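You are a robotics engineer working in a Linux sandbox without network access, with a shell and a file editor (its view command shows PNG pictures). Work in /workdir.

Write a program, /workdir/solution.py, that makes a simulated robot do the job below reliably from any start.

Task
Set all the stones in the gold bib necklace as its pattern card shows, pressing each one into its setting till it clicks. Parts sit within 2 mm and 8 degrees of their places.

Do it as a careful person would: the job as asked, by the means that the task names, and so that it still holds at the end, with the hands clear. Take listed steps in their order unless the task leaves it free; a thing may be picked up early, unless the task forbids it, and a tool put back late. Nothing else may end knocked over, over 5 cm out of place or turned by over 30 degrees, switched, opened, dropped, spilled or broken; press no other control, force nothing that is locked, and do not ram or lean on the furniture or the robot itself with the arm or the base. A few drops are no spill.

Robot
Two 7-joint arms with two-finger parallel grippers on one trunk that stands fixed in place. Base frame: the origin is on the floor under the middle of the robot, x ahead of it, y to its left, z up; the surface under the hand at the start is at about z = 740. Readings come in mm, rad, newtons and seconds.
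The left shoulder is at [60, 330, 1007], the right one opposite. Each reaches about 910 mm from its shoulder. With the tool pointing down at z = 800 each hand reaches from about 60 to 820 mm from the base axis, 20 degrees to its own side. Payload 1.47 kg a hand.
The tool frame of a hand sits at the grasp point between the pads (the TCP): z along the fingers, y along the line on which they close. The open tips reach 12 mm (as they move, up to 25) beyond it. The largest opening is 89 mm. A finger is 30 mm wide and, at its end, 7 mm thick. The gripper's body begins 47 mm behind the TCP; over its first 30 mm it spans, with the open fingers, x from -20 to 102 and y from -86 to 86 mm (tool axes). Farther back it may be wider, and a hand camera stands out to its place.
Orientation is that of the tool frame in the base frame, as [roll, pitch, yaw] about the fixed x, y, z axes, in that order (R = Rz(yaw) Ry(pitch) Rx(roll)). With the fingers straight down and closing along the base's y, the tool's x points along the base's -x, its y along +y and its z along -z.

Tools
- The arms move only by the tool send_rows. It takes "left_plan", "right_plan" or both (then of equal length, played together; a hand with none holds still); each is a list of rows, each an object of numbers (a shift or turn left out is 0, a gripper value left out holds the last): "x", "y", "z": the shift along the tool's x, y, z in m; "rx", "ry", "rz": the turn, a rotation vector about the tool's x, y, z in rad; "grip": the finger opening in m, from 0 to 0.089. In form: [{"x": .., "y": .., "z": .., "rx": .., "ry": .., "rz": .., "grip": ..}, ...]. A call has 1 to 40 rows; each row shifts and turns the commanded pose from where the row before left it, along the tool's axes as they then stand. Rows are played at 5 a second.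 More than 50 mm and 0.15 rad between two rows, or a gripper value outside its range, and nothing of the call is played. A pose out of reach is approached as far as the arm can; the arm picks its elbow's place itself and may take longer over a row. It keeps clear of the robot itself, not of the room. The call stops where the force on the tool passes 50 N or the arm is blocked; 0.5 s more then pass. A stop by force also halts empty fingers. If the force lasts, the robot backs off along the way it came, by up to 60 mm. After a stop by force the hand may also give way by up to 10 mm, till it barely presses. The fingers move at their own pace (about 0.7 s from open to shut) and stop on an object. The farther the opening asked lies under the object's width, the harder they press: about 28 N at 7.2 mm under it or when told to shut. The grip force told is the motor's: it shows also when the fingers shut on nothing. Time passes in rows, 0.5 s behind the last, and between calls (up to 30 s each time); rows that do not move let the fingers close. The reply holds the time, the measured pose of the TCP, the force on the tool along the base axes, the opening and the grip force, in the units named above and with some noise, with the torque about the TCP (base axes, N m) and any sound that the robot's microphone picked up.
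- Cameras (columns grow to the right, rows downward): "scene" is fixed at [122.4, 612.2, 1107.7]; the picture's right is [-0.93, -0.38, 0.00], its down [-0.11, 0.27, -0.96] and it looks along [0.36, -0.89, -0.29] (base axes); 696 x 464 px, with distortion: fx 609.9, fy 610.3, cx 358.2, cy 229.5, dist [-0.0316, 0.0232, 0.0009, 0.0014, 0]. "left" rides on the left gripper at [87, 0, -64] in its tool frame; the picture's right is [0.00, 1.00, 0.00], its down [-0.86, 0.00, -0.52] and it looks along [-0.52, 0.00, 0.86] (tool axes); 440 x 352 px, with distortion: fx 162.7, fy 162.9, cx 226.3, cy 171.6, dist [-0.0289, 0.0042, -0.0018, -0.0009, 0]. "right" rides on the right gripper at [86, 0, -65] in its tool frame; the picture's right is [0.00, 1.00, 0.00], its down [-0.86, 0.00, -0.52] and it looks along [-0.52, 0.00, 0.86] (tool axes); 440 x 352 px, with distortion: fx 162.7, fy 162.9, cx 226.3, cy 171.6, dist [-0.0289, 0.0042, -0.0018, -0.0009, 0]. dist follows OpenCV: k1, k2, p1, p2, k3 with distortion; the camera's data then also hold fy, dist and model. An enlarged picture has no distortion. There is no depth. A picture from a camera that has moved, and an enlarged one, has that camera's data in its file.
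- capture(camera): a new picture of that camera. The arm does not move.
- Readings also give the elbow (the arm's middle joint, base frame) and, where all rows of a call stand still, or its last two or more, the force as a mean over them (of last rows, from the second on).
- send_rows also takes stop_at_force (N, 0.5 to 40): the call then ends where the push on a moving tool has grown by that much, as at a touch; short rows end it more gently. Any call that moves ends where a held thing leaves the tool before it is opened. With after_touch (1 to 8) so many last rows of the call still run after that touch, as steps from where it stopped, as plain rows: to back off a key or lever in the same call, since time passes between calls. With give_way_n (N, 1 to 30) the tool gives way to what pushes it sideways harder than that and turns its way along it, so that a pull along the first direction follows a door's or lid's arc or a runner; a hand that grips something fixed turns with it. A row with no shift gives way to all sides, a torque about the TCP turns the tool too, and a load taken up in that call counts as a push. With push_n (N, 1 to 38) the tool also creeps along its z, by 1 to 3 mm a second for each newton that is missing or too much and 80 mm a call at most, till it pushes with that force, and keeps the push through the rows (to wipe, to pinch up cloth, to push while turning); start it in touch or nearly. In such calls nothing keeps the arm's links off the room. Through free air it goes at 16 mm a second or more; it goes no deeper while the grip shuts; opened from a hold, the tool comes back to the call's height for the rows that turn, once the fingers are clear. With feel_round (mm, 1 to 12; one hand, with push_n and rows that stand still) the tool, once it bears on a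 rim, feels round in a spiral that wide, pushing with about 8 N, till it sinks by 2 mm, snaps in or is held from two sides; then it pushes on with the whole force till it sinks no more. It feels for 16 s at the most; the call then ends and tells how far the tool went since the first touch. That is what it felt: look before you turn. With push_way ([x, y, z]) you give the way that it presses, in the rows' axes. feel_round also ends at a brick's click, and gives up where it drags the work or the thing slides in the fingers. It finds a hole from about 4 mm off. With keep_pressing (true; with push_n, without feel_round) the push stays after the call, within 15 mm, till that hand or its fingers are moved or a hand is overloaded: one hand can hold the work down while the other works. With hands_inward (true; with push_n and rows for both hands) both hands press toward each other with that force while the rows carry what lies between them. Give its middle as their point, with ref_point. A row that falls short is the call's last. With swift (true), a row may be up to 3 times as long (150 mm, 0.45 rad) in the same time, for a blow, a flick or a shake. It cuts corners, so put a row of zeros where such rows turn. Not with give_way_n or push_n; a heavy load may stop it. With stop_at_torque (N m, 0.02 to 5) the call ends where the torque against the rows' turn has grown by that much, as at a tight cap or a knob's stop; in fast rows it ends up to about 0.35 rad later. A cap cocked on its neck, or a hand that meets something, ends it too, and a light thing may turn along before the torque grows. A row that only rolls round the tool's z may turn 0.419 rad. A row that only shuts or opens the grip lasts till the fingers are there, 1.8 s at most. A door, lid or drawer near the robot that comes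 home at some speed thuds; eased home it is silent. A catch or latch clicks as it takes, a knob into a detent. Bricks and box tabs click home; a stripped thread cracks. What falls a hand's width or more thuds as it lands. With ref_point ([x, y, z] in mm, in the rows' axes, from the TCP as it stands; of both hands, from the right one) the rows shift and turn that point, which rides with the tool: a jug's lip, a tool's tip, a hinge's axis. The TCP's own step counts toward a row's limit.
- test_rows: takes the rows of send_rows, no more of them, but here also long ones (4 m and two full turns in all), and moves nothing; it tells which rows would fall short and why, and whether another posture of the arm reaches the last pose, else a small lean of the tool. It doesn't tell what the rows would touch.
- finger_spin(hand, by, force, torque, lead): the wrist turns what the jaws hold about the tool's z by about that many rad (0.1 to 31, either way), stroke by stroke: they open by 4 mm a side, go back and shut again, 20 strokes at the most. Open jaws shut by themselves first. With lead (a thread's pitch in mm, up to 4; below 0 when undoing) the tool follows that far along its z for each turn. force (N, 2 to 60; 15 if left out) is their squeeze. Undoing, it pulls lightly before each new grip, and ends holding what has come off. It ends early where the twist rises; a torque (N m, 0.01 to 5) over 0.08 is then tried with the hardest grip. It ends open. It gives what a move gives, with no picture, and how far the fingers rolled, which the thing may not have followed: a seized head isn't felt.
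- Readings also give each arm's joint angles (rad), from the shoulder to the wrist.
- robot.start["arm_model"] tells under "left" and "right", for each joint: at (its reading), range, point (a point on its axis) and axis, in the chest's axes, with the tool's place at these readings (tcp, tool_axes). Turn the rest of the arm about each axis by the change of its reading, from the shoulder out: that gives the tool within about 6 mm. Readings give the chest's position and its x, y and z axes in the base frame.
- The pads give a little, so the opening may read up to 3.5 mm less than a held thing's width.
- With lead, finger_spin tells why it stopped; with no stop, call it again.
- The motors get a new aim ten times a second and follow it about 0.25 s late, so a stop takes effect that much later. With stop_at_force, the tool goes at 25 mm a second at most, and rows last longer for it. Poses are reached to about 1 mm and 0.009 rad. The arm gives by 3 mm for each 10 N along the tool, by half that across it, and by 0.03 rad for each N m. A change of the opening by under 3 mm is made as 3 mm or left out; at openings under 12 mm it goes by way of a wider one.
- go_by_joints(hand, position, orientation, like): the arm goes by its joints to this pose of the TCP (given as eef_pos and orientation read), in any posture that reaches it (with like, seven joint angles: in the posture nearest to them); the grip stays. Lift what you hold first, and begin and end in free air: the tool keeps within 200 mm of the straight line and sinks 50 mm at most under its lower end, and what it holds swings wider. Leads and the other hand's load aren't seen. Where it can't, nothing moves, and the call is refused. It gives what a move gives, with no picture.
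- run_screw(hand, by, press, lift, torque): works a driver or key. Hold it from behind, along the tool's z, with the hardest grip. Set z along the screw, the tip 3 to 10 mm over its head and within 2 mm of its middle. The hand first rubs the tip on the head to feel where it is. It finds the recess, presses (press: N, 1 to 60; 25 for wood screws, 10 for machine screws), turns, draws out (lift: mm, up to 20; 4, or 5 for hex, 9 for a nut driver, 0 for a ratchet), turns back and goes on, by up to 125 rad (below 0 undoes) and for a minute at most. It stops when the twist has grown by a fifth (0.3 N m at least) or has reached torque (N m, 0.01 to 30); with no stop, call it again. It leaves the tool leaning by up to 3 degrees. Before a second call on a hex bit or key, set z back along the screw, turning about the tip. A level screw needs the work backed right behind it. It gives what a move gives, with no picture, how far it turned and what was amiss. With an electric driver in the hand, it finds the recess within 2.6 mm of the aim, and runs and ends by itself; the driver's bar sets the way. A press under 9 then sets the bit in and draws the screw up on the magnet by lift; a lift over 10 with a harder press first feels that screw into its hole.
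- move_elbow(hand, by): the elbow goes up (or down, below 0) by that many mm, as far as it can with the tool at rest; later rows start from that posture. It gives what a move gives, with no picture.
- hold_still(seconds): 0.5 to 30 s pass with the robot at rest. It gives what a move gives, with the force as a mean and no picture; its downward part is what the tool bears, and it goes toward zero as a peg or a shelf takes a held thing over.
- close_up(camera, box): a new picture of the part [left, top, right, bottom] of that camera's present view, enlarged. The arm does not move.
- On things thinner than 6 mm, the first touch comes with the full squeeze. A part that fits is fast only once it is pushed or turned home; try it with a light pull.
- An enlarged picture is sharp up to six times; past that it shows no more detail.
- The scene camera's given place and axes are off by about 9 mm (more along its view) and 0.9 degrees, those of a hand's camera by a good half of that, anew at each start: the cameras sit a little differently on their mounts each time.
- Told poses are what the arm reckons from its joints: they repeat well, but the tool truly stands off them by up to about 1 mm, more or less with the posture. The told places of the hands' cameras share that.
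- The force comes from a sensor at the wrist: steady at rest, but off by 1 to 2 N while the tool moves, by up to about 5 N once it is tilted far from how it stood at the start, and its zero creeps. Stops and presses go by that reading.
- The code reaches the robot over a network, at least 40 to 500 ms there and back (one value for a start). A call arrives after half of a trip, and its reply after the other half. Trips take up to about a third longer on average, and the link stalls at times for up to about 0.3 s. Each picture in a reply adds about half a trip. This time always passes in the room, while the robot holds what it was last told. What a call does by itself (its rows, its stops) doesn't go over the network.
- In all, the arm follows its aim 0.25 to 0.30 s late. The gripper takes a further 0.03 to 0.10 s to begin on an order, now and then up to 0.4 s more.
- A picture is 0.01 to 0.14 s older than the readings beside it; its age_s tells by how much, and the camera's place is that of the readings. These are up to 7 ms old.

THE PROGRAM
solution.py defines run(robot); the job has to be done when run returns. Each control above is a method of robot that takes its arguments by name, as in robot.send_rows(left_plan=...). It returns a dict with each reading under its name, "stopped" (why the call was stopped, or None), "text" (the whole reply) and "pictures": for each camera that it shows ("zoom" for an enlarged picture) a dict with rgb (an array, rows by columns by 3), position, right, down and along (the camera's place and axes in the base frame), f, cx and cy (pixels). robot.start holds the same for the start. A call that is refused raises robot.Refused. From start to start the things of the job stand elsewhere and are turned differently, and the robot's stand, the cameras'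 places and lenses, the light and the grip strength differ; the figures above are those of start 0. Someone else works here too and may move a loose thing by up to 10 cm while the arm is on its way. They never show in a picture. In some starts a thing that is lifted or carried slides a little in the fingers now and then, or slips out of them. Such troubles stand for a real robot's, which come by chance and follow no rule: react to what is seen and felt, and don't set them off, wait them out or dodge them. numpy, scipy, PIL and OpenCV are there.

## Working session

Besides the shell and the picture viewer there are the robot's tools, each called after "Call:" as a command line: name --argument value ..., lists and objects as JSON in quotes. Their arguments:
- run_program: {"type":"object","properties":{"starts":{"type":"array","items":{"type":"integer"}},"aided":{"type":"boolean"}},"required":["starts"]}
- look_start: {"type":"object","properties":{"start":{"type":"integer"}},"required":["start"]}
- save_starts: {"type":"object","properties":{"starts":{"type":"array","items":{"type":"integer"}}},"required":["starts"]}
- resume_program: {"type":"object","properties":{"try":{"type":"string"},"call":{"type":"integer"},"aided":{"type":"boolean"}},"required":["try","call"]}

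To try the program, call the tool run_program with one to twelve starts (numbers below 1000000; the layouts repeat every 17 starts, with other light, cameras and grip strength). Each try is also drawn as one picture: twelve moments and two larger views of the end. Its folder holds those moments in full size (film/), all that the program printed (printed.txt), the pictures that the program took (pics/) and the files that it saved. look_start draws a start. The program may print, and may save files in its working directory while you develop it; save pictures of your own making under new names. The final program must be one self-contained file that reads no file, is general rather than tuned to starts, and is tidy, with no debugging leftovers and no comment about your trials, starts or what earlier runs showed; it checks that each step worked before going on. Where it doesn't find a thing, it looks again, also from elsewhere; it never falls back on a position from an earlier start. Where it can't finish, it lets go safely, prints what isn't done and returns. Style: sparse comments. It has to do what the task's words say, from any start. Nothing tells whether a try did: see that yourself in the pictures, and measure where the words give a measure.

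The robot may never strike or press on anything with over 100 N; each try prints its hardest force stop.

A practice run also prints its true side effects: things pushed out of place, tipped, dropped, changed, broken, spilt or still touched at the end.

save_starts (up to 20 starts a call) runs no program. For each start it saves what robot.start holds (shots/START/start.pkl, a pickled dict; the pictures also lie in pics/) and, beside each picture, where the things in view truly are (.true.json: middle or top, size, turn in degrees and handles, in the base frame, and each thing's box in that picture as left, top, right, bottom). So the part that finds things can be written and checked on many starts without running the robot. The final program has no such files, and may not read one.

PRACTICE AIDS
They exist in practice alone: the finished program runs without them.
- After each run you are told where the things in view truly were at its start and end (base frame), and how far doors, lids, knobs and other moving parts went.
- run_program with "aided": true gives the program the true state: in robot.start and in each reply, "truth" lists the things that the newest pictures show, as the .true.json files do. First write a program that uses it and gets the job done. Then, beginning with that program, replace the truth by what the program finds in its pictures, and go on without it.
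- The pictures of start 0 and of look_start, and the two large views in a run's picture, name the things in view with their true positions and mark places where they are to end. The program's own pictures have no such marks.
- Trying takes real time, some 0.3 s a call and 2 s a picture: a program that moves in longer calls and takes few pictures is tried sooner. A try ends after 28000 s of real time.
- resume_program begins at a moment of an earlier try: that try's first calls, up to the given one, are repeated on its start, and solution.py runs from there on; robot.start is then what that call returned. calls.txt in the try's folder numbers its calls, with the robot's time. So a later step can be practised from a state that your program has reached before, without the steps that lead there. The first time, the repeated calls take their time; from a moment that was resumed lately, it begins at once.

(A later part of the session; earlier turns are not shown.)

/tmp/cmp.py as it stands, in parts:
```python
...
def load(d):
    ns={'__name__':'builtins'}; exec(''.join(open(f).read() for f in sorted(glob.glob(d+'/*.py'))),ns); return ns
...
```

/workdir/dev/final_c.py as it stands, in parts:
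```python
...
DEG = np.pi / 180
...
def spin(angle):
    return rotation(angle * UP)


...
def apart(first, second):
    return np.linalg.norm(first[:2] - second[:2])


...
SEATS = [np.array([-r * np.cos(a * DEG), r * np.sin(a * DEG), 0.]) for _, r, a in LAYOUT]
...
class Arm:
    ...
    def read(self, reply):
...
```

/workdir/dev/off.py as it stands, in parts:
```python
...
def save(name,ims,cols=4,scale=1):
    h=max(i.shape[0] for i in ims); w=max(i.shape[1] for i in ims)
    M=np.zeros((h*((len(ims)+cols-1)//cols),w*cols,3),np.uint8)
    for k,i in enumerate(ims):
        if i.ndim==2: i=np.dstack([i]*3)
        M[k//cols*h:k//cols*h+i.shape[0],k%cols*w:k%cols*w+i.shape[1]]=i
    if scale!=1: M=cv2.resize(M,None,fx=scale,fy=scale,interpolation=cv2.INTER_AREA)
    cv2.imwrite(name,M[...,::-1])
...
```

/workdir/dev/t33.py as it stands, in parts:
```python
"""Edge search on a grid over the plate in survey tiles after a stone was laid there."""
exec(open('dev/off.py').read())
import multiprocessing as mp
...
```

Call:
run_program --starts '[224,225,226,227,228,229,230,231,232,233,234,235]'

```text
start 224: the program ran to its end; ended at 719 s after 483 calls; force stops 0; side effects: none; picture: runs/025_start224/film.png
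truly, at the start (base frame, mm): teardrop stone middle [511.0, -434.0, 750.0], turned -92.0 degrees; square stone middle [524.0, -100.0, 750.0], turned -84.0 degrees; hexagon stone middle [460.0, -482.0, 750.0], turned -92.0 degrees; oval stone middle [420.0, -60.0, 750.0], turned -84.0 degrees; oval stone middle [559.0, -486.0, 750.0], turned -92.0 degrees; round stone middle [474.0, -105.0, 750.0], turned -84.0 degrees; round stone middle [611.0, -438.0, 750.0], turned -92.0 degrees; round stone middle [462.0, -432.0, 750.0], turned -92.0 degrees; round stone middle [569.0, -45.0, 750.0], turned -84.0 degrees; square stone middle [519.0, -50.0, 750.0], turned -84.0 degrees; square stone middle [510.0, -484.0, 750.0], turned -92.0 degrees; round stone middle [561.0, -436.0, 750.0], turned -92.0 degrees; round stone middle [425.0, -110.0, 750.0], turned -84.0 degrees; yarn peg middle [502.0, 35.0, 801.0], turned -90.0 degrees; yarn peg middle [550.0, 35.0, 801.0], turned -90.0 degrees; winding handle middle [454.0, 35.0, 778.0], turned -90.0 degrees
truly, at the end (base frame, mm): teardrop stone middle [467.0, -274.0, 769.0], turned -90.0 degrees; square stone middle [506.0, -274.0, 769.0], turned -90.0 degrees; hexagon stone middle [540.0, -274.0, 769.0], turned -90.0 degrees; oval stone middle [513.0, -237.0, 769.0], turned -90.0 degrees; oval stone middle [512.0, -312.0, 769.0], turned -89.0 degrees; round stone middle [547.0, -306.0, 769.0], turned -90.0 degrees; round stone middle [547.0, -242.0, 769.0], turned -90.0 degrees; round stone middle [531.0, -346.0, 769.0], turned -90.0 degrees; round stone middle [531.0, -203.0, 769.0], turned -90.0 degrees; square stone middle [566.0, -215.0, 769.0], turned -90.0 degrees; square stone middle [565.0, -333.0, 769.0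], turned -90.0 degrees; round stone middle [593.0, -351.0, 769.0], turned -91.0 degrees; round stone middle [593.0, -198.0, 769.0], turned -90.0 degrees; bib necklace middle [569.0, -274.0, 763.0], turned -90.0 degrees; stone tray middle [537.0, -460.0, 744.0], turned -92.0 degrees; stone tray middle [498.0, -77.0, 744.0], turned -84.0 degrees
All stones are set.

start 225: the program ran to its end; ended at 753 s after 462 calls; force stops 0; side effects: none; picture: runs/025_start225/film.png
truly, at the start (base frame, mm): teardrop stone middle [588.0, -334.0, 750.0], turned -90.0 degrees; square stone middle [641.0, -8.0, 750.0], turned -84.0 degrees; hexagon stone middle [538.0, -384.0, 750.0], turned -90.0 degrees; oval stone middle [537.0, 32.0, 750.0], turned -84.0 degrees; oval stone middle [638.0, -384.0, 750.0], turned -90.0 degrees; round stone middle [592.0, -13.0, 750.0], turned -84.0 degrees; round stone middle [688.0, -335.0, 750.0], turned -90.0 degrees; round stone middle [538.0, -334.0, 750.0], turned -90.0 degrees; round stone middle [686.0, 47.0, 750.0], turned -84.0 degrees; square stone middle [636.0, 42.0, 750.0], turned -84.0 degrees; square stone middle [588.0, -384.0, 750.0], turned -90.0 degrees; round stone middle [638.0, -334.0, 750.0], turned -90.0 degrees; round stone middle [542.0, -18.0, 750.0], turned -84.0 degrees; winding handle middle [554.0, 135.0, 778.0], turned -90.0 degrees; yarn peg middle [602.0, 135.0, 801.0], turned -90.0 degrees; yarn peg middle [650.0, 135.0, 801.0], turned -90.0 degrees
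truly, at the end (base frame, mm): teardrop stone middle [566.0, -173.0, 769.0], turned -90.0 degrees; square stone middle [605.0, -173.0, 769.0], turned -90.0 degrees; hexagon stone middle [639.0, -173.0, 769.0], turned -90.0 degrees; oval stone middle [611.0, -135.0, 769.0], turned -89.0 degrees; oval stone middle [611.0, -211.0, 769.0], turned -90.0 degrees; round stone middle [646.0, -205.0, 769.0], turned -92.0 degrees; round stone middle [645.0, -141.0, 769.0], turned -88.0 degrees; round stone middle [630.0, -244.0, 769.0], turned -90.0 degrees; round stone middle [629.0, -102.0, 769.0], turned -89.0 degrees; square stone middle [664.0, -114.0, 769.0], turned -90.0 degrees; square stone middle [664.0, -232.0, 769.0], turned -90.0 degrees; round stone middle [692.0, -249.0, 769.0], turned -90.0 degrees; round stone middle [691.0, -96.0, 769.0], turned -90.0 degrees; bib necklace middle [667.0, -173.0, 763.0], turned -90.0 degrees; stone tray middle [614.0, -359.0, 744.0], turned -90.0 degrees; stone tray middle [615.0, 15.0, 744.0], turned -84.0 degrees
All stones are set.

start 226: the program ran to its end; ended at 852 s after 546 calls; force stops 0; side effects: none; picture: runs/025_start226/film.png
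truly, at the start (base frame, mm): teardrop stone middle [624.0, -349.0, 750.0], turned -93.0 degrees; square stone middle [611.0, 0.0, 750.0], turned -94.0 degrees; hexagon stone middle [572.0, -396.0, 750.0], turned -93.0 degrees; oval stone middle [515.0, 58.0, 750.0], turned -94.0 degrees; oval stone middle [671.0, -401.0, 750.0], turned -93.0 degrees; round stone middle [561.0, 4.0, 750.0], turned -94.0 degrees; round stone middle [724.0, -354.0, 750.0], turned -93.0 degrees; round stone middle [574.0, -346.0, 750.0], turned -93.0 degrees; round stone middle [665.0, 46.0, 750.0], turned -94.0 degrees; square stone middle [615.0, 50.0, 750.0], turned -94.0 degrees; square stone middle [622.0, -399.0, 750.0], turned -93.0 degrees; round stone middle [674.0, -351.0, 750.0], turned -93.0 degrees; round stone middle [511.0, 8.0, 750.0], turned -94.0 degrees; winding handle middle [554.0, 135.0, 778.0], turned -90.0 degrees; yarn peg middle [602.0, 135.0, 801.0], turned -90.0 degrees; yarn peg middle [650.0, 135.0, 801.0], turned -90.0 degrees
truly, at the end (base frame, mm): teardrop stone middle [562.0, -180.0, 769.0], turned -87.0 degrees; square stone middle [601.0, -179.0, 769.0], turned -87.0 degrees; hexagon stone middle [635.0, -177.0, 769.0], turned -87.0 degrees; oval stone middle [609.0, -216.0, 769.0], turned -87.0 degrees; oval stone middle [606.0, -141.0, 769.0], turned -87.0 degrees; round stone middle [640.0, -145.0, 769.0], turned -87.0 degrees; round stone middle [643.0, -209.0, 769.0], turned 138.0 degrees; round stone middle [623.0, -106.0, 769.0], turned -88.0 degrees; round stone middle [629.0, -249.0, 769.0], turned -88.0 degrees; square stone middle [663.0, -235.0, 769.0], turned -87.0 degrees; square stone middle [658.0, -117.0, 769.0], turned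 -87.0 degrees; round stone middle [691.0, -251.0, 769.0], turned -91.0 degrees; round stone middle [684.0, -98.0, 769.0], turned -86.0 degrees; bib necklace middle [664.0, -176.0, 763.0], turned -87.0 degrees; stone tray middle [589.0, 28.0, 744.0], turned -94.0 degrees; stone tray middle [650.0, -375.0, 744.0], turned -93.0 degrees
All stones are set.

start 227: the program ran to its end; ended at 825 s after 472 calls; force stops 0; side effects: none; picture: runs/025_start227/film.png
truly, at the start (base frame, mm): teardrop stone middle [619.0, -453.0, 750.0], turned -97.0 degrees; square stone middle [596.0, -100.0, 750.0], turned -88.0 degrees; hexagon stone middle [563.0, -497.0, 750.0], turned -97.0 degrees; oval stone middle [494.0, -54.0, 750.0], turned -88.0 degrees; oval stone middle [663.0, -508.0, 750.0], turned -97.0 degrees; round stone middle [546.0, -102.0, 750.0], turned -88.0 degrees; round stone middle [718.0, -464.0, 750.0], turned -97.0 degrees; round stone middle [569.0, -447.0, 750.0], turned -97.0 degrees; round stone middle [644.0, -48.0, 750.0], turned -88.0 degrees; square stone middle [594.0, -50.0, 750.0], turned -88.0 degrees; square stone middle [613.0, -502.0, 750.0], turned -97.0 degrees; round stone middle [668.0, -458.0, 750.0], turned -97.0 degrees; round stone middle [496.0, -104.0, 750.0], turned -88.0 degrees; winding handle middle [554.0, 35.0, 778.0], turned -90.0 degrees; yarn peg middle [602.0, 35.0, 801.0], turned -90.0 degrees; yarn peg middle [650.0, 35.0, 801.0], turned -90.0 degrees
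truly, at the end (base frame, mm): teardrop stone middle [562.0, -282.0, 769.0], turned -87.0 degrees; square stone middle [601.0, -280.0, 769.0], turned -87.0 degrees; hexagon stone middle [635.0, -278.0, 769.0], turned -87.0 degrees; oval stone middle [605.0, -242.0, 769.0], turned -87.0 degrees; oval stone middle [610.0, -317.0, 769.0], turned -86.0 degrees; round stone middle [643.0, -310.0, 769.0], turned -87.0 degrees; round stone middle [640.0, -246.0, 769.0], turned -86.0 degrees; round stone middle [621.0, -207.0, 769.0], turned -87.0 degrees; round stone middle [630.0, -350.0, 769.0], turned -87.0 degrees; square stone middle [656.0, -218.0, 769.0], turned -87.0 degrees; square stone middle [664.0, -335.0, 769.0], turned -87.0 degrees; round stone middle [692.0, -351.0, 769.0], turned -92.0 degrees; round stone middle [683.0, -198.0, 769.0], turned -85.0 degrees; bib necklace middle [663.0, -276.0, 763.0], turned -87.0 degrees; stone tray middle [571.0, -75.0, 744.0], turned -88.0 degrees; stone tray middle [642.0, -481.0, 744.0], turned -97.0 degrees
All stones are set.

start 228: the program ran to its end; ended at 772 s after 476 calls; force stops 0; side effects: none; picture: runs/025_start228/film.png
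truly, at the start (base frame, mm): teardrop stone middle [571.0, -442.0, 750.0], turned -88.0 degrees; square stone middle [627.0, -106.0, 750.0], turned -92.0 degrees; hexagon stone middle [523.0, -494.0, 750.0], turned -88.0 degrees; oval stone middle [529.0, -52.0, 750.0], turned -92.0 degrees; oval stone middle [623.0, -491.0, 750.0], turned -88.0 degrees; round stone middle [577.0, -104.0, 750.0], turned -92.0 degrees; round stone middle [671.0, -439.0, 750.0], turned -88.0 degrees; round stone middle [521.0, -444.0, 750.0], turned -88.0 degrees; round stone middle [679.0, -58.0, 750.0], turned -92.0 degrees; square stone middle [629.0, -56.0, 750.0], turned -92.0 degrees; square stone middle [573.0, -492.0, 750.0], turned -88.0 degrees; round stone middle [621.0, -441.0, 750.0], turned -88.0 degrees; round stone middle [527.0, -102.0, 750.0], turned -92.0 degrees; yarn peg middle [602.0, 35.0, 801.0], turned -90.0 degrees; winding handle middle [554.0, 35.0, 778.0], turned -90.0 degrees; yarn peg middle [650.0, 35.0, 801.0], turned -90.0 degrees
truly, at the end (base frame, mm): teardrop stone middle [562.0, -265.0, 769.0], turned -96.0 degrees; square stone middle [601.0, -269.0, 769.0], turned -95.0 degrees; hexagon stone middle [635.0, -272.0, 769.0], turned -95.0 degrees; oval stone middle [611.0, -232.0, 769.0], turned -96.0 degrees; oval stone middle [604.0, -307.0, 769.0], turned -96.0 degrees; round stone middle [639.0, -305.0, 769.0], turned -96.0 degrees; round stone middle [645.0, -241.0, 769.0], turned -92.0 degrees; round stone middle [619.0, -342.0, 769.0], turned -96.0 degrees; round stone middle [632.0, -200.0, 769.0], turned -95.0 degrees; square stone middle [666.0, -216.0, 769.0], turned -95.0 degrees; square stone middle [654.0, -333.0, 769.0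], turned -96.0 degrees; round stone middle [680.0, -353.0, 769.0], turned -96.0 degrees; round stone middle [695.0, -201.0, 769.0], turned -93.0 degrees; bib necklace middle [663.0, -275.0, 763.0], turned -95.0 degrees; stone tray middle [604.0, -79.0, 744.0], turned -92.0 degrees; stone tray middle [598.0, -467.0, 744.0], turned -88.0 degrees
All stones are set.

start 229: the program ran to its end; ended at 739 s after 475 calls; force stops 0; side effects: none; picture: runs/025_start229/film.png
truly, at the start (base frame, mm): teardrop stone middle [489.0, -344.0, 750.0], turned -101.0 degrees; square stone middle [539.0, -11.0, 750.0], turned -89.0 degrees; hexagon stone middle [431.0, -384.0, 750.0], turned -101.0 degrees; oval stone middle [439.0, 38.0, 750.0], turned -89.0 degrees; oval stone middle [529.0, -403.0, 750.0], turned -101.0 degrees; round stone middle [489.0, -12.0, 750.0], turned -89.0 degrees; round stone middle [587.0, -363.0, 750.0], turned -101.0 degrees; round stone middle [440.0, -335.0, 750.0], turned -101.0 degrees; round stone middle [589.0, 40.0, 750.0], turned -89.0 degrees; square stone middle [539.0, 39.0, 750.0], turned -89.0 degrees; square stone middle [480.0, -393.0, 750.0], turned -101.0 degrees; round stone middle [538.0, -353.0, 750.0], turned -101.0 degrees; round stone middle [439.0, -12.0, 750.0], turned -89.0 degrees; yarn peg middle [502.0, 135.0, 801.0], turned -90.0 degrees; yarn peg middle [550.0, 135.0, 801.0], turned -90.0 degrees; winding handle middle [454.0, 135.0, 778.0], turned -90.0 degrees
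truly, at the end (base frame, mm): teardrop stone middle [467.0, -175.0, 769.0], turned -90.0 degrees; square stone middle [506.0, -175.0, 769.0], turned -90.0 degrees; hexagon stone middle [540.0, -175.0, 769.0], turned -90.0 degrees; oval stone middle [512.0, -137.0, 769.0], turned -90.0 degrees; oval stone middle [512.0, -213.0, 769.0], turned -90.0 degrees; round stone middle [547.0, -143.0, 769.0], turned -90.0 degrees; round stone middle [546.0, -207.0, 769.0], turned -90.0 degrees; round stone middle [531.0, -103.0, 769.0], turned -89.0 degrees; round stone middle [530.0, -246.0, 769.0], turned -90.0 degrees; square stone middle [565.0, -116.0, 769.0], turned -90.0 degrees; square stone middle [565.0, -234.0, 769.0], turned -90.0 degrees; round stone middle [592.0, -252.0, 769.0], turned -90.0 degrees; round stone middle [593.0, -99.0, 769.0], turned -91.0 degrees; bib necklace middle [568.0, -175.0, 763.0], turned -90.0 degrees; stone tray middle [515.0, 14.0, 744.0], turned -89.0 degrees; stone tray middle [510.0, -373.0, 744.0], turned -101.0 degrees
All stones are set.

start 230: the program ran to its end; ended at 998 s after 555 calls; force stops 0; side effects: none; picture: runs/025_start230/film.png
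truly, at the start (base frame, mm): teardrop stone middle [548.0, -406.0, 750.0], turned -87.0 degrees; square stone middle [587.0, -65.0, 750.0], turned -91.0 degrees; hexagon stone middle [501.0, -459.0, 750.0], turned -87.0 degrees; oval stone middle [488.0, -13.0, 750.0], turned -91.0 degrees; oval stone middle [601.0, -453.0, 750.0], turned -87.0 degrees; round stone middle [537.0, -64.0, 750.0], turned -91.0 degrees; round stone middle [648.0, -400.0, 750.0], turned -87.0 degrees; round stone middle [498.0, -409.0, 750.0], turned -87.0 degrees; round stone middle [638.0, -15.0, 750.0], turned -91.0 degrees; square stone middle [588.0, -15.0, 750.0], turned -91.0 degrees; square stone middle [551.0, -456.0, 750.0], turned -87.0 degrees; round stone middle [598.0, -403.0, 750.0], turned -87.0 degrees; round stone middle [487.0, -63.0, 750.0], turned -91.0 degrees; winding handle middle [504.0, 85.0, 778.0], turned -90.0 degrees; yarn peg middle [552.0, 85.0, 801.0], turned -90.0 degrees; bib necklace middle [616.0, -225.0, 763.0], turned -90.0 degrees
truly, at the end (base frame, mm): teardrop stone middle [517.0, -226.0, 769.0], turned -89.0 degrees; square stone middle [556.0, -226.0, 769.0], turned -89.0 degrees; hexagon stone middle [590.0, -226.0, 769.0], turned -89.0 degrees; oval stone middle [563.0, -264.0, 769.0], turned -90.0 degrees; oval stone middle [562.0, -188.0, 769.0], turned -89.0 degrees; round stone middle [596.0, -194.0, 769.0], turned -89.0 degrees; round stone middle [597.0, -258.0, 769.0], turned -89.0 degrees; round stone middle [580.0, -154.0, 769.0], turned -90.0 degrees; round stone middle [582.0, -297.0, 769.0], turned -89.0 degrees; square stone middle [614.0, -166.0, 769.0], turned -89.0 degrees; square stone middle [616.0, -284.0,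 769.0], turned -89.0 degrees; round stone middle [644.0, -302.0, 769.0], turned -89.0 degrees; round stone middle [642.0, -148.0, 769.0], turned -89.0 degrees; bib necklace middle [618.0, -225.0, 763.0], turned -89.0 degrees; stone tray middle [564.0, -38.0, 744.0], turned -91.0 degrees; stone tray middle [575.0, -430.0, 744.0], turned -87.0 degrees
All stones are set.

start 231: the program ran to its end; ended at 737 s after 471 calls; force stops 0; side effects: none; picture: runs/025_start231/film.png
truly, at the start (base frame, mm): teardrop stone middle [494.0, -374.0, 750.0], turned -86.0 degrees; square stone middle [579.0, -8.0, 750.0], turned -95.0 degrees; hexagon stone middle [448.0, -428.0, 750.0], turned -86.0 degrees; oval stone middle [484.0, 50.0, 750.0], turned -95.0 degrees; oval stone middle [547.0, -420.0, 750.0], turned -86.0 degrees; round stone middle [530.0, -4.0, 750.0], turned -95.0 degrees; round stone middle [593.0, -366.0, 750.0], turned -86.0 degrees; round stone middle [444.0, -378.0, 750.0], turned -86.0 degrees; round stone middle [633.0, 38.0, 750.0], turned -95.0 degrees; square stone middle [583.0, 42.0, 750.0], turned -95.0 degrees; square stone middle [498.0, -424.0, 750.0], turned -86.0 degrees; round stone middle [543.0, -370.0, 750.0], turned -86.0 degrees; round stone middle [480.0, 0.0, 750.0], turned -95.0 degrees; yarn peg middle [552.0, 135.0, 801.0], turned -90.0 degrees; winding handle middle [504.0, 135.0, 778.0], turned -90.0 degrees; yarn peg middle [600.0, 135.0, 801.0], turned -90.0 degrees
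truly, at the end (base frame, mm): teardrop stone middle [517.0, -178.0, 769.0], turned -89.0 degrees; square stone middle [556.0, -177.0, 769.0], turned -89.0 degrees; hexagon stone middle [590.0, -176.0, 769.0], turned -89.0 degrees; oval stone middle [563.0, -215.0, 769.0], turned -89.0 degrees; oval stone middle [562.0, -139.0, 769.0], turned -89.0 degrees; round stone middle [597.0, -208.0, 769.0], turned -89.0 degrees; round stone middle [596.0, -144.0, 769.0], turned -89.0 degrees; round stone middle [579.0, -105.0, 769.0], turned -89.0 degrees; round stone middle [582.0, -248.0, 769.0], turned -89.0 degrees; square stone middle [616.0, -235.0, 769.0], turned -89.0 degrees; square stone middle [614.0, -117.0, 769.0], turned -89.0 degrees; round stone middle [644.0, -252.0, 769.0], turned -89.0 degrees; round stone middle [641.0, -99.0, 769.0], turned -88.0 degrees; bib necklace middle [618.0, -176.0, 763.0], turned -89.0 degrees; stone tray middle [558.0, 20.0, 744.0], turned -95.0 degrees; stone tray middle [523.0, -396.0, 744.0], turned -86.0 degrees
All stones are set.

start 232: the program ran to its end; ended at 728 s after 465 calls; force stops 0; side effects: none; picture: runs/025_start232/film.png
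truly, at the start (base frame, mm): teardrop stone middle [636.0, -362.0, 750.0], turned -95.0 degrees; square stone middle [568.0, -4.0, 750.0], turned -89.0 degrees; hexagon stone middle [581.0, -407.0, 750.0], turned -95.0 degrees; oval stone middle [467.0, 45.0, 750.0], turned -89.0 degrees; oval stone middle [681.0, -416.0, 750.0], turned -95.0 degrees; round stone middle [518.0, -4.0, 750.0], turned -89.0 degrees; round stone middle [735.0, -371.0, 750.0], turned -95.0 degrees; round stone middle [586.0, -357.0, 750.0], turned -95.0 degrees; round stone middle [617.0, 47.0, 750.0], turned -89.0 degrees; square stone middle [567.0, 46.0, 750.0], turned -89.0 degrees; square stone middle [631.0, -412.0, 750.0], turned -95.0 degrees; round stone middle [686.0, -366.0, 750.0], turned -95.0 degrees; round stone middle [468.0, -5.0, 750.0], turned -89.0 degrees; winding handle middle [504.0, 135.0, 778.0], turned -90.0 degrees; yarn peg middle [552.0, 135.0, 801.0], turned -90.0 degrees; yarn peg middle [600.0, 135.0, 801.0], turned -90.0 degrees
truly, at the end (base frame, mm): teardrop stone middle [516.0, -180.0, 769.0], turned -88.0 degrees; square stone middle [555.0, -179.0, 769.0], turned -88.0 degrees; hexagon stone middle [589.0, -178.0, 769.0], turned -88.0 degrees; oval stone middle [560.0, -141.0, 769.0], turned -88.0 degrees; oval stone middle [563.0, -217.0, 769.0], turned -87.0 degrees; round stone middle [597.0, -210.0, 769.0], turned -88.0 degrees; round stone middle [595.0, -146.0, 769.0], turned -88.0 degrees; round stone middle [582.0, -250.0, 769.0], turned -88.0 degrees; round stone middle [578.0, -107.0, 769.0], turned -87.0 degrees; square stone middle [616.0, -236.0, 769.0], turned -88.0 degrees; square stone middle [612.0, -118.0, 769.0], turned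 -87.0 degrees; round stone middle [644.0, -253.0, 769.0], turned -88.0 degrees; round stone middle [639.0, -100.0, 769.0], turned -87.0 degrees; bib necklace middle [617.0, -177.0, 763.0], turned -88.0 degrees; stone tray middle [543.0, 21.0, 744.0], turned -89.0 degrees; stone tray middle [659.0, -389.0, 744.0], turned -95.0 degrees
All stones are set.

start 233: the program ran to its end; ended at 790 s after 478 calls; force stops 0; side effects: none; picture: runs/025_start233/film.png
truly, at the start (base frame, mm): teardrop stone middle [595.0, -341.0, 750.0], turned -98.0 degrees; square stone middle [666.0, -9.0, 750.0], turned -96.0 degrees; hexagon stone middle [539.0, -383.0, 750.0], turned -98.0 degrees; oval stone middle [571.0, 51.0, 750.0], turned -96.0 degrees; oval stone middle [638.0, -397.0, 750.0], turned -98.0 degrees; round stone middle [616.0, -4.0, 750.0], turned -96.0 degrees; round stone middle [694.0, -354.0, 750.0], turned -98.0 degrees; round stone middle [546.0, -334.0, 750.0], turned -98.0 degrees; round stone middle [720.0, 36.0, 750.0], turned -96.0 degrees; square stone middle [671.0, 41.0, 750.0], turned -96.0 degrees; square stone middle [589.0, -390.0, 750.0], turned -98.0 degrees; round stone middle [645.0, -347.0, 750.0], turned -98.0 degrees; round stone middle [566.0, 1.0, 750.0], turned -96.0 degrees; yarn peg middle [602.0, 135.0, 801.0], turned -90.0 degrees; winding handle middle [554.0, 135.0, 778.0], turned -90.0 degrees; yarn peg middle [650.0, 135.0, 801.0], turned -90.0 degrees
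truly, at the end (base frame, mm): teardrop stone middle [566.0, -173.0, 769.0], turned -90.0 degrees; square stone middle [605.0, -174.0, 769.0], turned -91.0 degrees; hexagon stone middle [639.0, -174.0, 769.0], turned -91.0 degrees; oval stone middle [611.0, -212.0, 769.0], turned -90.0 degrees; oval stone middle [612.0, -136.0, 769.0], turned -89.0 degrees; round stone middle [646.0, -142.0, 769.0], turned -90.0 degrees; round stone middle [646.0, -206.0, 769.0], turned -91.0 degrees; round stone middle [631.0, -103.0, 769.0], turned -91.0 degrees; round stone middle [629.0, -245.0, 769.0], turned -91.0 degrees; square stone middle [665.0, -115.0, 769.0], turned -91.0 degrees; square stone middle [664.0, -233.0, 769.0], turned -91.0 degrees; round stone middle [691.0, -251.0, 769.0], turned -91.0 degrees; round stone middle [693.0, -98.0, 769.0], turned -91.0 degrees; bib necklace middle [668.0, -174.0, 763.0], turned -91.0 degrees; stone tray middle [617.0, -369.0, 744.0], turned -98.0 degrees; stone tray middle [644.0, 19.0, 744.0], turned -96.0 degrees
All stones are set.

start 234: the program ran to its end; ended at 829 s after 459 calls; force stops 0; side effects: none; picture: runs/025_start234/film.png
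truly, at the start (base frame, mm): teardrop stone middle [516.0, -432.0, 750.0], turned -90.0 degrees; square stone middle [593.0, -56.0, 750.0], turned -82.0 degrees; hexagon stone middle [466.0, -481.0, 750.0], turned -90.0 degrees; oval stone middle [487.0, -21.0, 750.0], turned -82.0 degrees; oval stone middle [566.0, -482.0, 750.0], turned -90.0 degrees; round stone middle [543.0, -63.0, 750.0], turned -82.0 degrees; round stone middle [616.0, -432.0, 750.0], turned -90.0 degrees; round stone middle [466.0, -431.0, 750.0], turned -90.0 degrees; round stone middle [635.0, 0.0, 750.0], turned -82.0 degrees; square stone middle [586.0, -7.0, 750.0], turned -82.0 degrees; square stone middle [516.0, -482.0, 750.0], turned -90.0 degrees; round stone middle [566.0, -432.0, 750.0], turned -90.0 degrees; round stone middle [494.0, -70.0, 750.0], turned -82.0 degrees; yarn peg middle [552.0, 85.0, 801.0], turned -90.0 degrees; winding handle middle [504.0, 85.0, 778.0], turned -90.0 degrees; yarn peg middle [600.0, 85.0, 801.0], turned -90.0 degrees
truly, at the end (base frame, mm): teardrop stone middle [517.0, -221.0, 769.0], turned -92.0 degrees; square stone middle [556.0, -222.0, 769.0], turned -91.0 degrees; hexagon stone middle [590.0, -223.0, 769.0], turned -91.0 degrees; oval stone middle [563.0, -185.0, 769.0], turned -91.0 degrees; oval stone middle [561.0, -260.0, 769.0], turned -91.0 degrees; round stone middle [596.0, -255.0, 769.0], turned -91.0 degrees; round stone middle [597.0, -191.0, 769.0], turned -91.0 degrees; round stone middle [582.0, -152.0, 769.0], turned -90.0 degrees; round stone middle [579.0, -294.0, 769.0], turned -92.0 degrees; square stone middle [614.0, -283.0, 769.0], turned -91.0 degrees; square stone middle [617.0, -165.0, 769.0], turned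 -91.0 degrees; round stone middle [645.0, -148.0, 769.0], turned -90.0 degrees; round stone middle [641.0, -301.0, 769.0], turned -91.0 degrees; bib necklace middle [618.0, -224.0, 763.0], turned -91.0 degrees; stone tray middle [566.0, -34.0, 744.0], turned -82.0 degrees; stone tray middle [541.0, -457.0, 744.0], turned -90.0 degrees
All stones are set.

start 235: the program ran to its end; ended at 912 s after 472 calls; force stops 0; side effects: none; picture: runs/025_start235/film.png
truly, at the start (base frame, mm): teardrop stone middle [498.0, -442.0, 750.0], turned -103.0 degrees; square stone middle [541.0, -111.0, 750.0], turned -89.0 degrees; hexagon stone middle [438.0, -479.0, 750.0], turned -103.0 degrees; oval stone middle [441.0, -63.0, 750.0], turned -89.0 degrees; oval stone middle [535.0, -502.0, 750.0], turned -103.0 degrees; round stone middle [491.0, -112.0, 750.0], turned -89.0 degrees; round stone middle [595.0, -464.0, 750.0], turned -103.0 degrees; round stone middle [449.0, -430.0, 750.0], turned -103.0 degrees; round stone middle [591.0, -60.0, 750.0], turned -89.0 degrees; square stone middle [541.0, -61.0, 750.0], turned -89.0 degrees; square stone middle [487.0, -490.0, 750.0], turned -103.0 degrees; round stone middle [547.0, -453.0, 750.0], turned -103.0 degrees; round stone middle [441.0, -113.0, 750.0], turned -89.0 degrees; stone tray middle [517.0, -472.0, 744.0], turned -103.0 degrees; yarn peg middle [552.0, 35.0, 801.0], turned -90.0 degrees; winding handle middle [504.0, 35.0, 778.0], turned -90.0 degrees
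truly, at the end (base frame, mm): teardrop stone middle [517.0, -275.0, 769.0], turned -90.0 degrees; square stone middle [556.0, -275.0, 769.0], turned -90.0 degrees; hexagon stone middle [590.0, -275.0, 769.0], turned -90.0 degrees; oval stone middle [563.0, -237.0, 769.0], turned -90.0 degrees; oval stone middle [563.0, -313.0, 769.0], turned -89.0 degrees; round stone middle [597.0, -307.0, 769.0], turned -90.0 degrees; round stone middle [597.0, -243.0, 769.0], turned -113.0 degrees; round stone middle [581.0, -203.0, 769.0], turned -113.0 degrees; round stone middle [581.0, -346.0, 769.0], turned -90.0 degrees; square stone middle [615.0, -334.0, 769.0], turned -90.0 degrees; square stone middle [615.0, -216.0, 769.0], turned -90.0 degrees; round stone middle [643.0, -351.0, 769.0], turned -113.0 degrees; round stone middle [643.0, -198.0, 769.0], turned -89.0 degrees; bib necklace middle [619.0, -275.0, 763.0], turned -90.0 degrees; stone tray middle [516.0, -86.0, 744.0], turned -89.0 degrees; stone tray middle [517.0, -472.0, 744.0], turned -103.0 degrees
All stones are set.
```

```bash
cd /workdir; cmp solution.py dev/final_c.py && echo same; ls runs/025_start230 runs/025_start230/film; head -12 runs/025_start230/calls.txt | cut -c1-200; for s in $(seq 224 235); do echo -n "$s: "; grep -ci "left the tool\|held thing\|thud\|pop" runs/025_start$s/calls.txt; done; cat dev/calls.py | head -20
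```

```text
same
runs/025_start230:
calls.txt
film
film.png
pics
printed.txt
solution.py

runs/025_start230/film:
00_0s.png
01_35s.png
02_80s.png
03_117s.png
04_165s.png
05_232s.png
06_357s.png
07_500s.png
08_652s.png
09_764s.png
10_896s.png
11_998s.png
1 2.3 s send_rows
2 8.0 s send_rows
3 8.2 s capture
4 11.1 s go_by_joints
5 14.1 s send_rows
6 16.7 s send_rows
7 19.3 s send_rows
8 20.5 s send_rows
9 22.5 s send_rows
10 22.8 s close_up
11 24.6 s send_rows
12 24.8 s close_up
224: 0
225: 0
226: 0
227: 0
228: 0
229: 0
230: 0
231: 0
232: 0
233: 0
234: 0
235: 0
import sys,pickle,numpy as np
np.set_printoptions(suppress=True,precision=1,linewidth=250)
L=pickle.load(open(sys.argv[1]+'/log.pkl','rb'))
for i in range(int(sys.argv[2]),int(sys.argv[3])+1):
    n,kw,o=L[i]
    if 'right_eef_pos' not in o: print(i,n,kw); continue
    rows=kw.get('right_plan',[])
    g=[round(r['grip']*1000,1) for r in rows if 'grip' in r]
    print(i,n,len(rows),'g',g[-1:] ,'f',kw.get('stop_at_force',''),'t',round(o['clock'],1),np.array(o['right_eef_pos']),np.round(np.degrees(o['right_orientation'])),'w',o['right_gripper_width'],o['right_gripper_force'],'F',np.array(o['right_contact_force']),(o.get('stopped') or '')[:70],o.get('heard') or '')
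```

View /workdir/runs/025_start230/film.png

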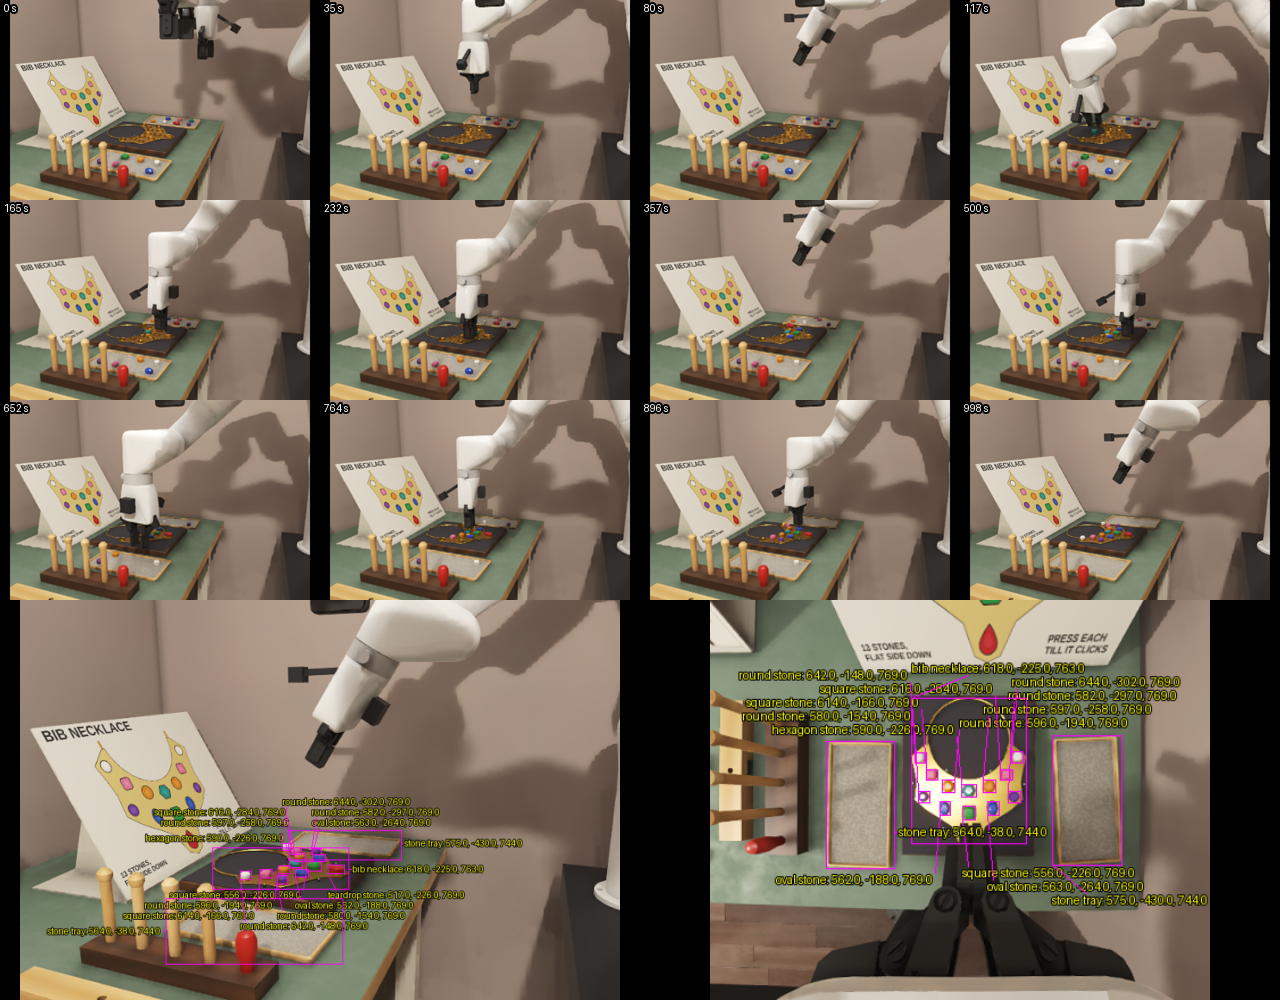

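```bash
cd /workdir; ls runs/025_start230/pics | head -6; ls runs/025_start230/pics | wc -l; cat runs/025_start230/pics/$(ls runs/025_start230/pics | grep json | sed -n 20p); echo; cat > dev/t34.py <<'E'
import glob,json,cv2,numpy as np,os
ims=[]
for s in range(224,236):
    r=f'runs/025_start{s}'
    J=sorted(glob.glob(r+'/pics/*.json')); high=[]
    for k,f in enumerate(J):
        d=json.load(open(f))
        if d['position'][2]>1050: high.append(k)
    groups=[g for g in np.split(high,np.flatnonzero(np.diff(high)>1)+1)]
    print(s,len(J),[(os.path.basename(J[g[0]])[:3],len(g)) for g in groups])
    film=cv2.imread(r+'/film.png'); im=cv2.resize(film[680:880,880:1060],None,fx=1.7,fy=1.7,interpolation=cv2.INTER_CUBIC); cv2.putText(im,str(s),(3,20),0,.7,(255,255,255),2); ims.append(im)
cv2.imwrite('/tmp/a.png',np.vstack([np.hstack(ims[i:i+4]) for i in (0,4,8)]))
E
python3 dev/t34.py
```

```text
000_left.json
000_left.png
000_right.json
000_right.png
000_scene.json
000_scene.png
262
{"position": [580.0, -225.0, 1119.9], "right": [0.0054, -1.0, -0.0001], "down": [-1.0, -0.0054, 0.0009], "along": [-0.0009, 0.0001, -1.0], "f": 921.4, "cx": -253.8, "cy": -41.2, "age_s": 0.092}
224 91 [('000', 2), ('004', 1), ('028', 8), ('404', 7)]
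225 79 [('000', 4), ('031', 8)]
226 105 [('000', 4), ('030', 7), ('230', 4), ('362', 13)]
227 80 [('000', 4), ('031', 8)]
228 80 [('000', 4), ('034', 8)]
229 86 [('000', 4), ('028', 14)]
230 131 [('000', 4), ('029', 11), ('219', 11), ('235', 27), ('395', 5)]
231 82 [('000', 4), ('028', 10)]
232 80 [('000', 4), ('029', 8)]
233 81 [('000', 4), ('030', 10)]
234 78 [('000', 4), ('029', 7)]
235 83 [('000', 4), ('030', 10)]
```

View /tmp/a.png

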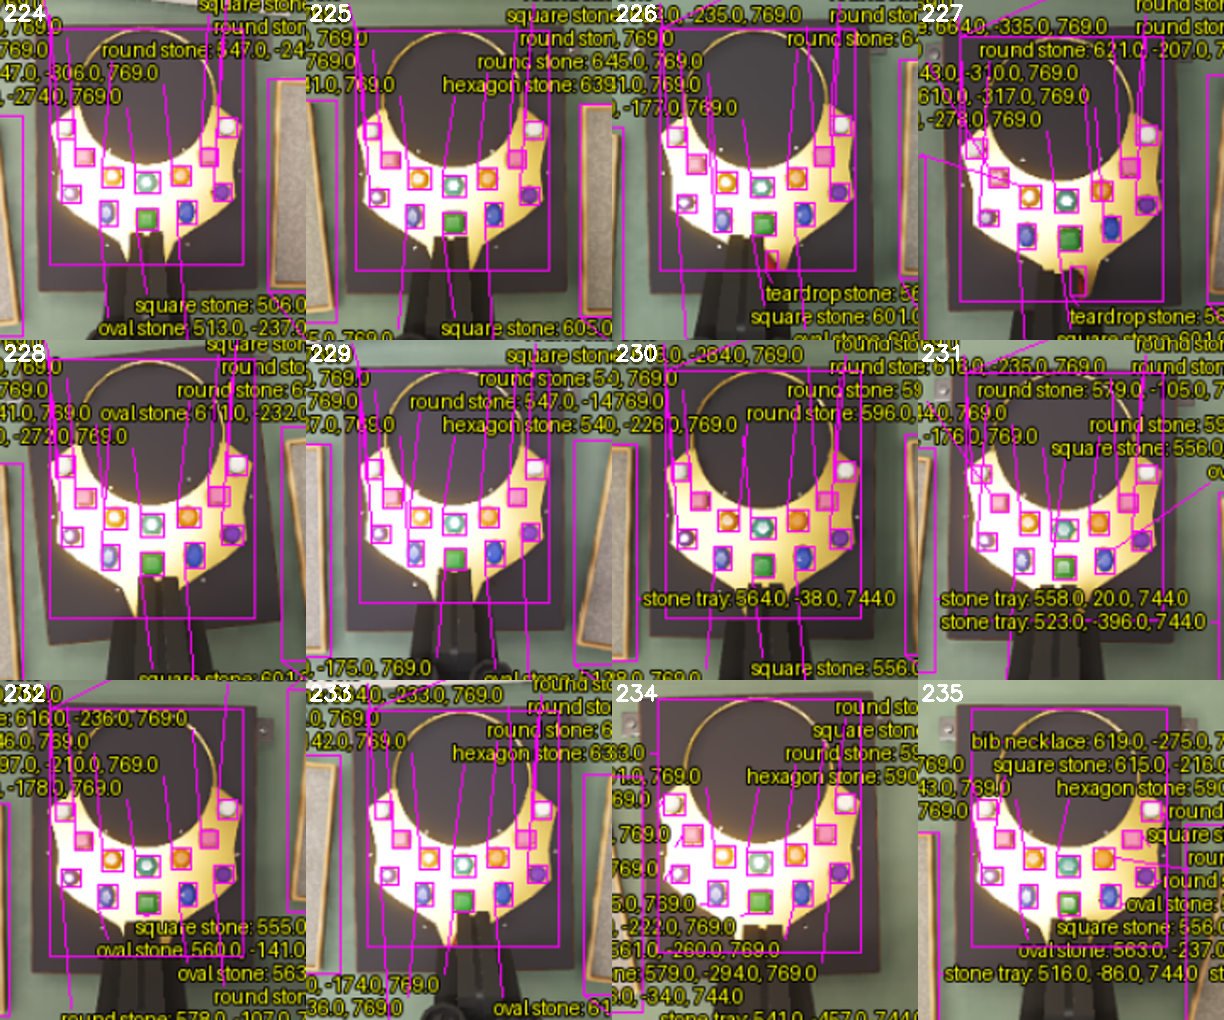

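```bash
cd /workdir; cat > dev/t35.py <<'E'
exec(open('dev/off.py').read())
import json,os
D={224:"467 -274 -90;506 -274 -90;540 -274 -90;513 -237 -90;512 -312 -89;547 -306;547 -242;531 -346;531 -203;566 -215 -90;565 -333 -90;593 -351;593 -198;569 -274 -90",
225:"566 -173 -90;605 -173 -90;639 -173 -90;611 -135 -89;611 -211 -90;646 -205;645 -141;630 -244;629 -102;664 -114 -90;664 -232 -90;692 -249;691 -96;667 -173 -90",
226:"562 -180 -87;601 -179 -87;635 -177 -87;609 -216 -87;606 -141 -87;640 -145;643 -209;623 -106;629 -249;663 -235 -87;658 -117 -87;691 -251;684 -98;664 -176 -87",
227:"562 -282 -87;601 -280 -87;635 -278 -87;605 -242 -87;610 -317 -86;643 -310;640 -246;621 -207;630 -350;656 -218 -87;664 -335 -87;692 -351;683 -198;663 -276 -87",
228:"562 -265 -96;601 -269 -95;635 -272 -95;611 -232 -96;604 -307 -96;639 -305;645 -241;619 -342;632 -200;666 -216 -95;654 -333 -96;680 -353;695 -201;663 -275 -95",
229:"467 -175 -90;506 -175 -90;540 -175 -90;512 -137 -90;512 -213 -90;547 -143;546 -207;531 -103;530 -246;565 -116 -90;565 -234 -90;592 -252;593 -99;568 -175 -90",
230:"517 -226 -89;556 -226 -89;590 -226 -89;563 -264 -90;562 -188 -89;596 -194;597 -258;580 -154;582 -297;614 -166 -89;616 -284 -89;644 -302;642 -148;618 -225 -89",
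231:"517 -178 -89;556 -177 -89;590 -176 -89;563 -215 -89;562 -139 -89;597 -208;596 -144;579 -105;582 -248;616 -235 -89;614 -117 -89;644 -252;641 -99;618 -176 -89",
232:"516 -180 -88;555 -179 -88;589 -178 -88;560 -141 -88;563 -217 -87;597 -210;595 -146;582 -250;578 -107;616 -236 -88;612 -118 -87;644 -253;639 -100;617 -177 -88",
233:"566 -173 -90;605 -174 -91;639 -174 -91;611 -212 -90;612 -136 -89;646 -142;646 -206;631 -103;629 -245;665 -115 -91;664 -233 -91;691 -251;693 -98;668 -174 -91",
234:"517 -221 -92;556 -222 -91;590 -223 -91;563 -185 -91;561 -260 -91;596 -255;597 -191;582 -152;579 -294;614 -283 -91;617 -165 -91;645 -148;641 -301;618 -224 -91",
235:"517 -275 -90;556 -275 -90;590 -275 -90;563 -237 -90;563 -313 -89;597 -307;597 -243;581 -203;581 -346;615 -334 -90;615 -216 -90;643 -351;643 -198;619 -275 -90"}
for s,t in D.items():
    R=[list(map(float,x.split())) for x in t.split(';')]; b=R.pop(); T=spin((b[2]+90)*DEG)
    O=np.r_[b[:2],0]+T@[53.4,0,0]
    d=[min(apart(O+T@q,np.array(r)) for q in SEATS) for r in R]
    print(s,'worst mm',round(max(d),1),'worst deg',max(abs(r[2]-b[2]) for r in R if len(r)>2))
ims=[]
for s,c in ((224,404),(226,230),(226,362),(230,219),(230,235),(230,395)):
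    P=sorted(glob.glob(f'runs/025_start{s}/pics/*.png')); n=[int(os.path.basename(p)[:3]) for p in P]
    k=n.index(c); e=k
    while json.load(open(P[e][:-3]+'json'))['position'][2]>1050: e+=1
    for j in (k-3,k-2,k-1,e-1,e):
        im=cv2.imread(P[j])[...,::-1].copy(); cv2.putText(im,f'{s}:{n[j]}',(5,30),0,1,(255,0,0),2); ims.append(im)
save('/tmp/a.png',ims,cols=5,scale=.55)
E
python3 dev/t35.py
```

```text
224 worst mm 0.8 worst deg 1.0
225 worst mm 1.1 worst deg 1.0
226 worst mm 1.4 worst deg 0.0
227 worst mm 1.5 worst deg 1.0
228 worst mm 1.4 worst deg 1.0
229 worst mm 1.2 worst deg 0.0
230 worst mm 1.3 worst deg 1.0
231 worst mm 1.0 worst deg 0.0
232 worst mm 1.5 worst deg 1.0
233 worst mm 1.2 worst deg 2.0
234 worst mm 1.7 worst deg 1.0
235 worst mm 0.6 worst deg 1.0
```

View /tmp/a.png

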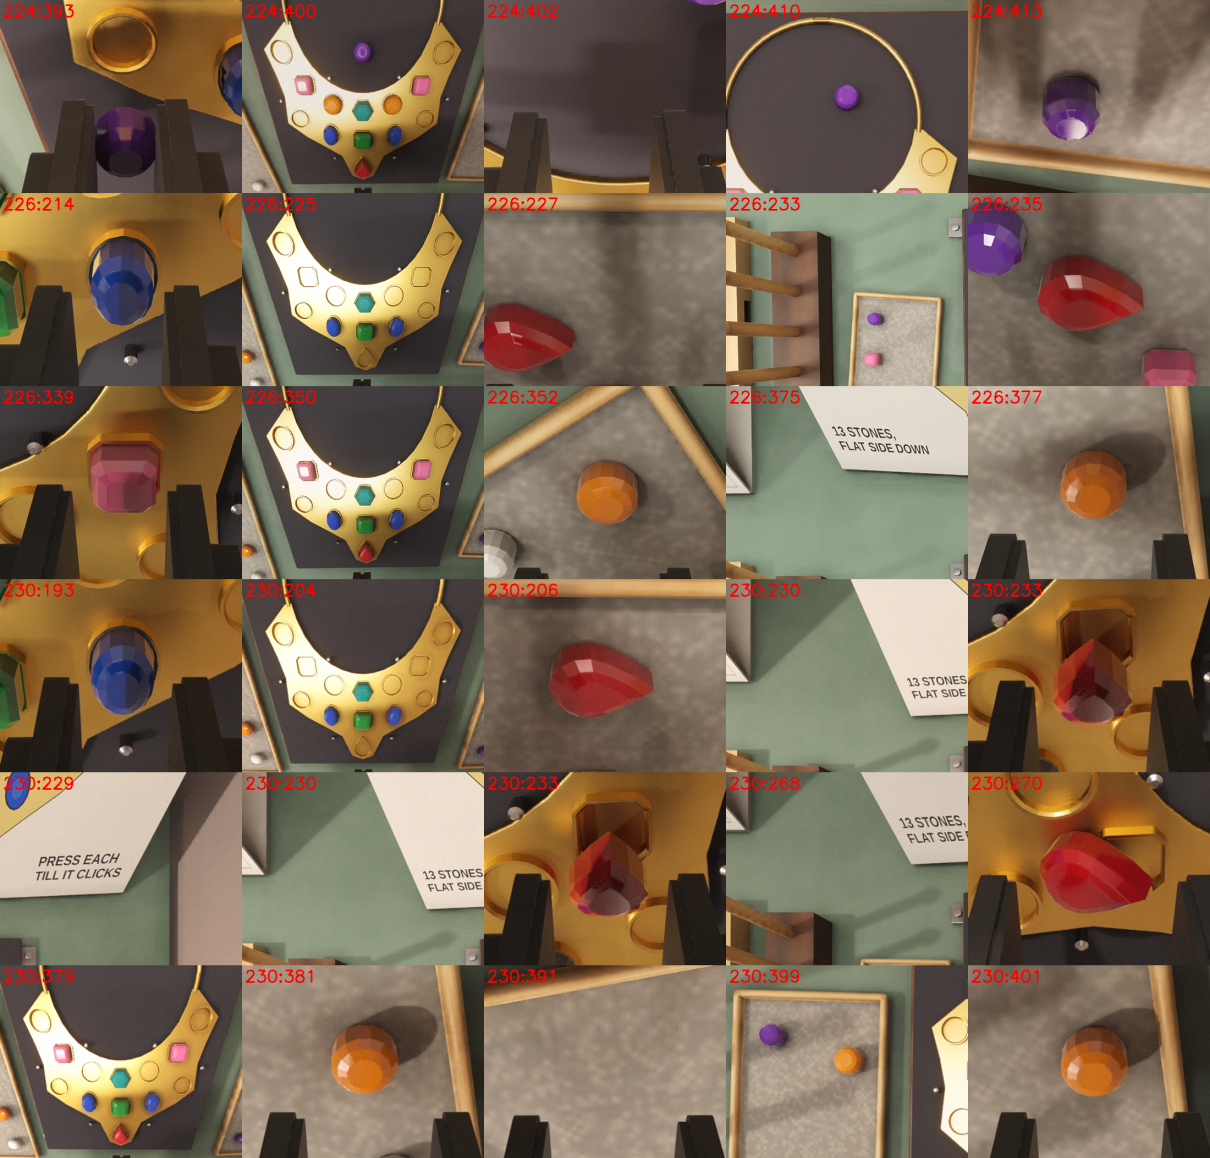

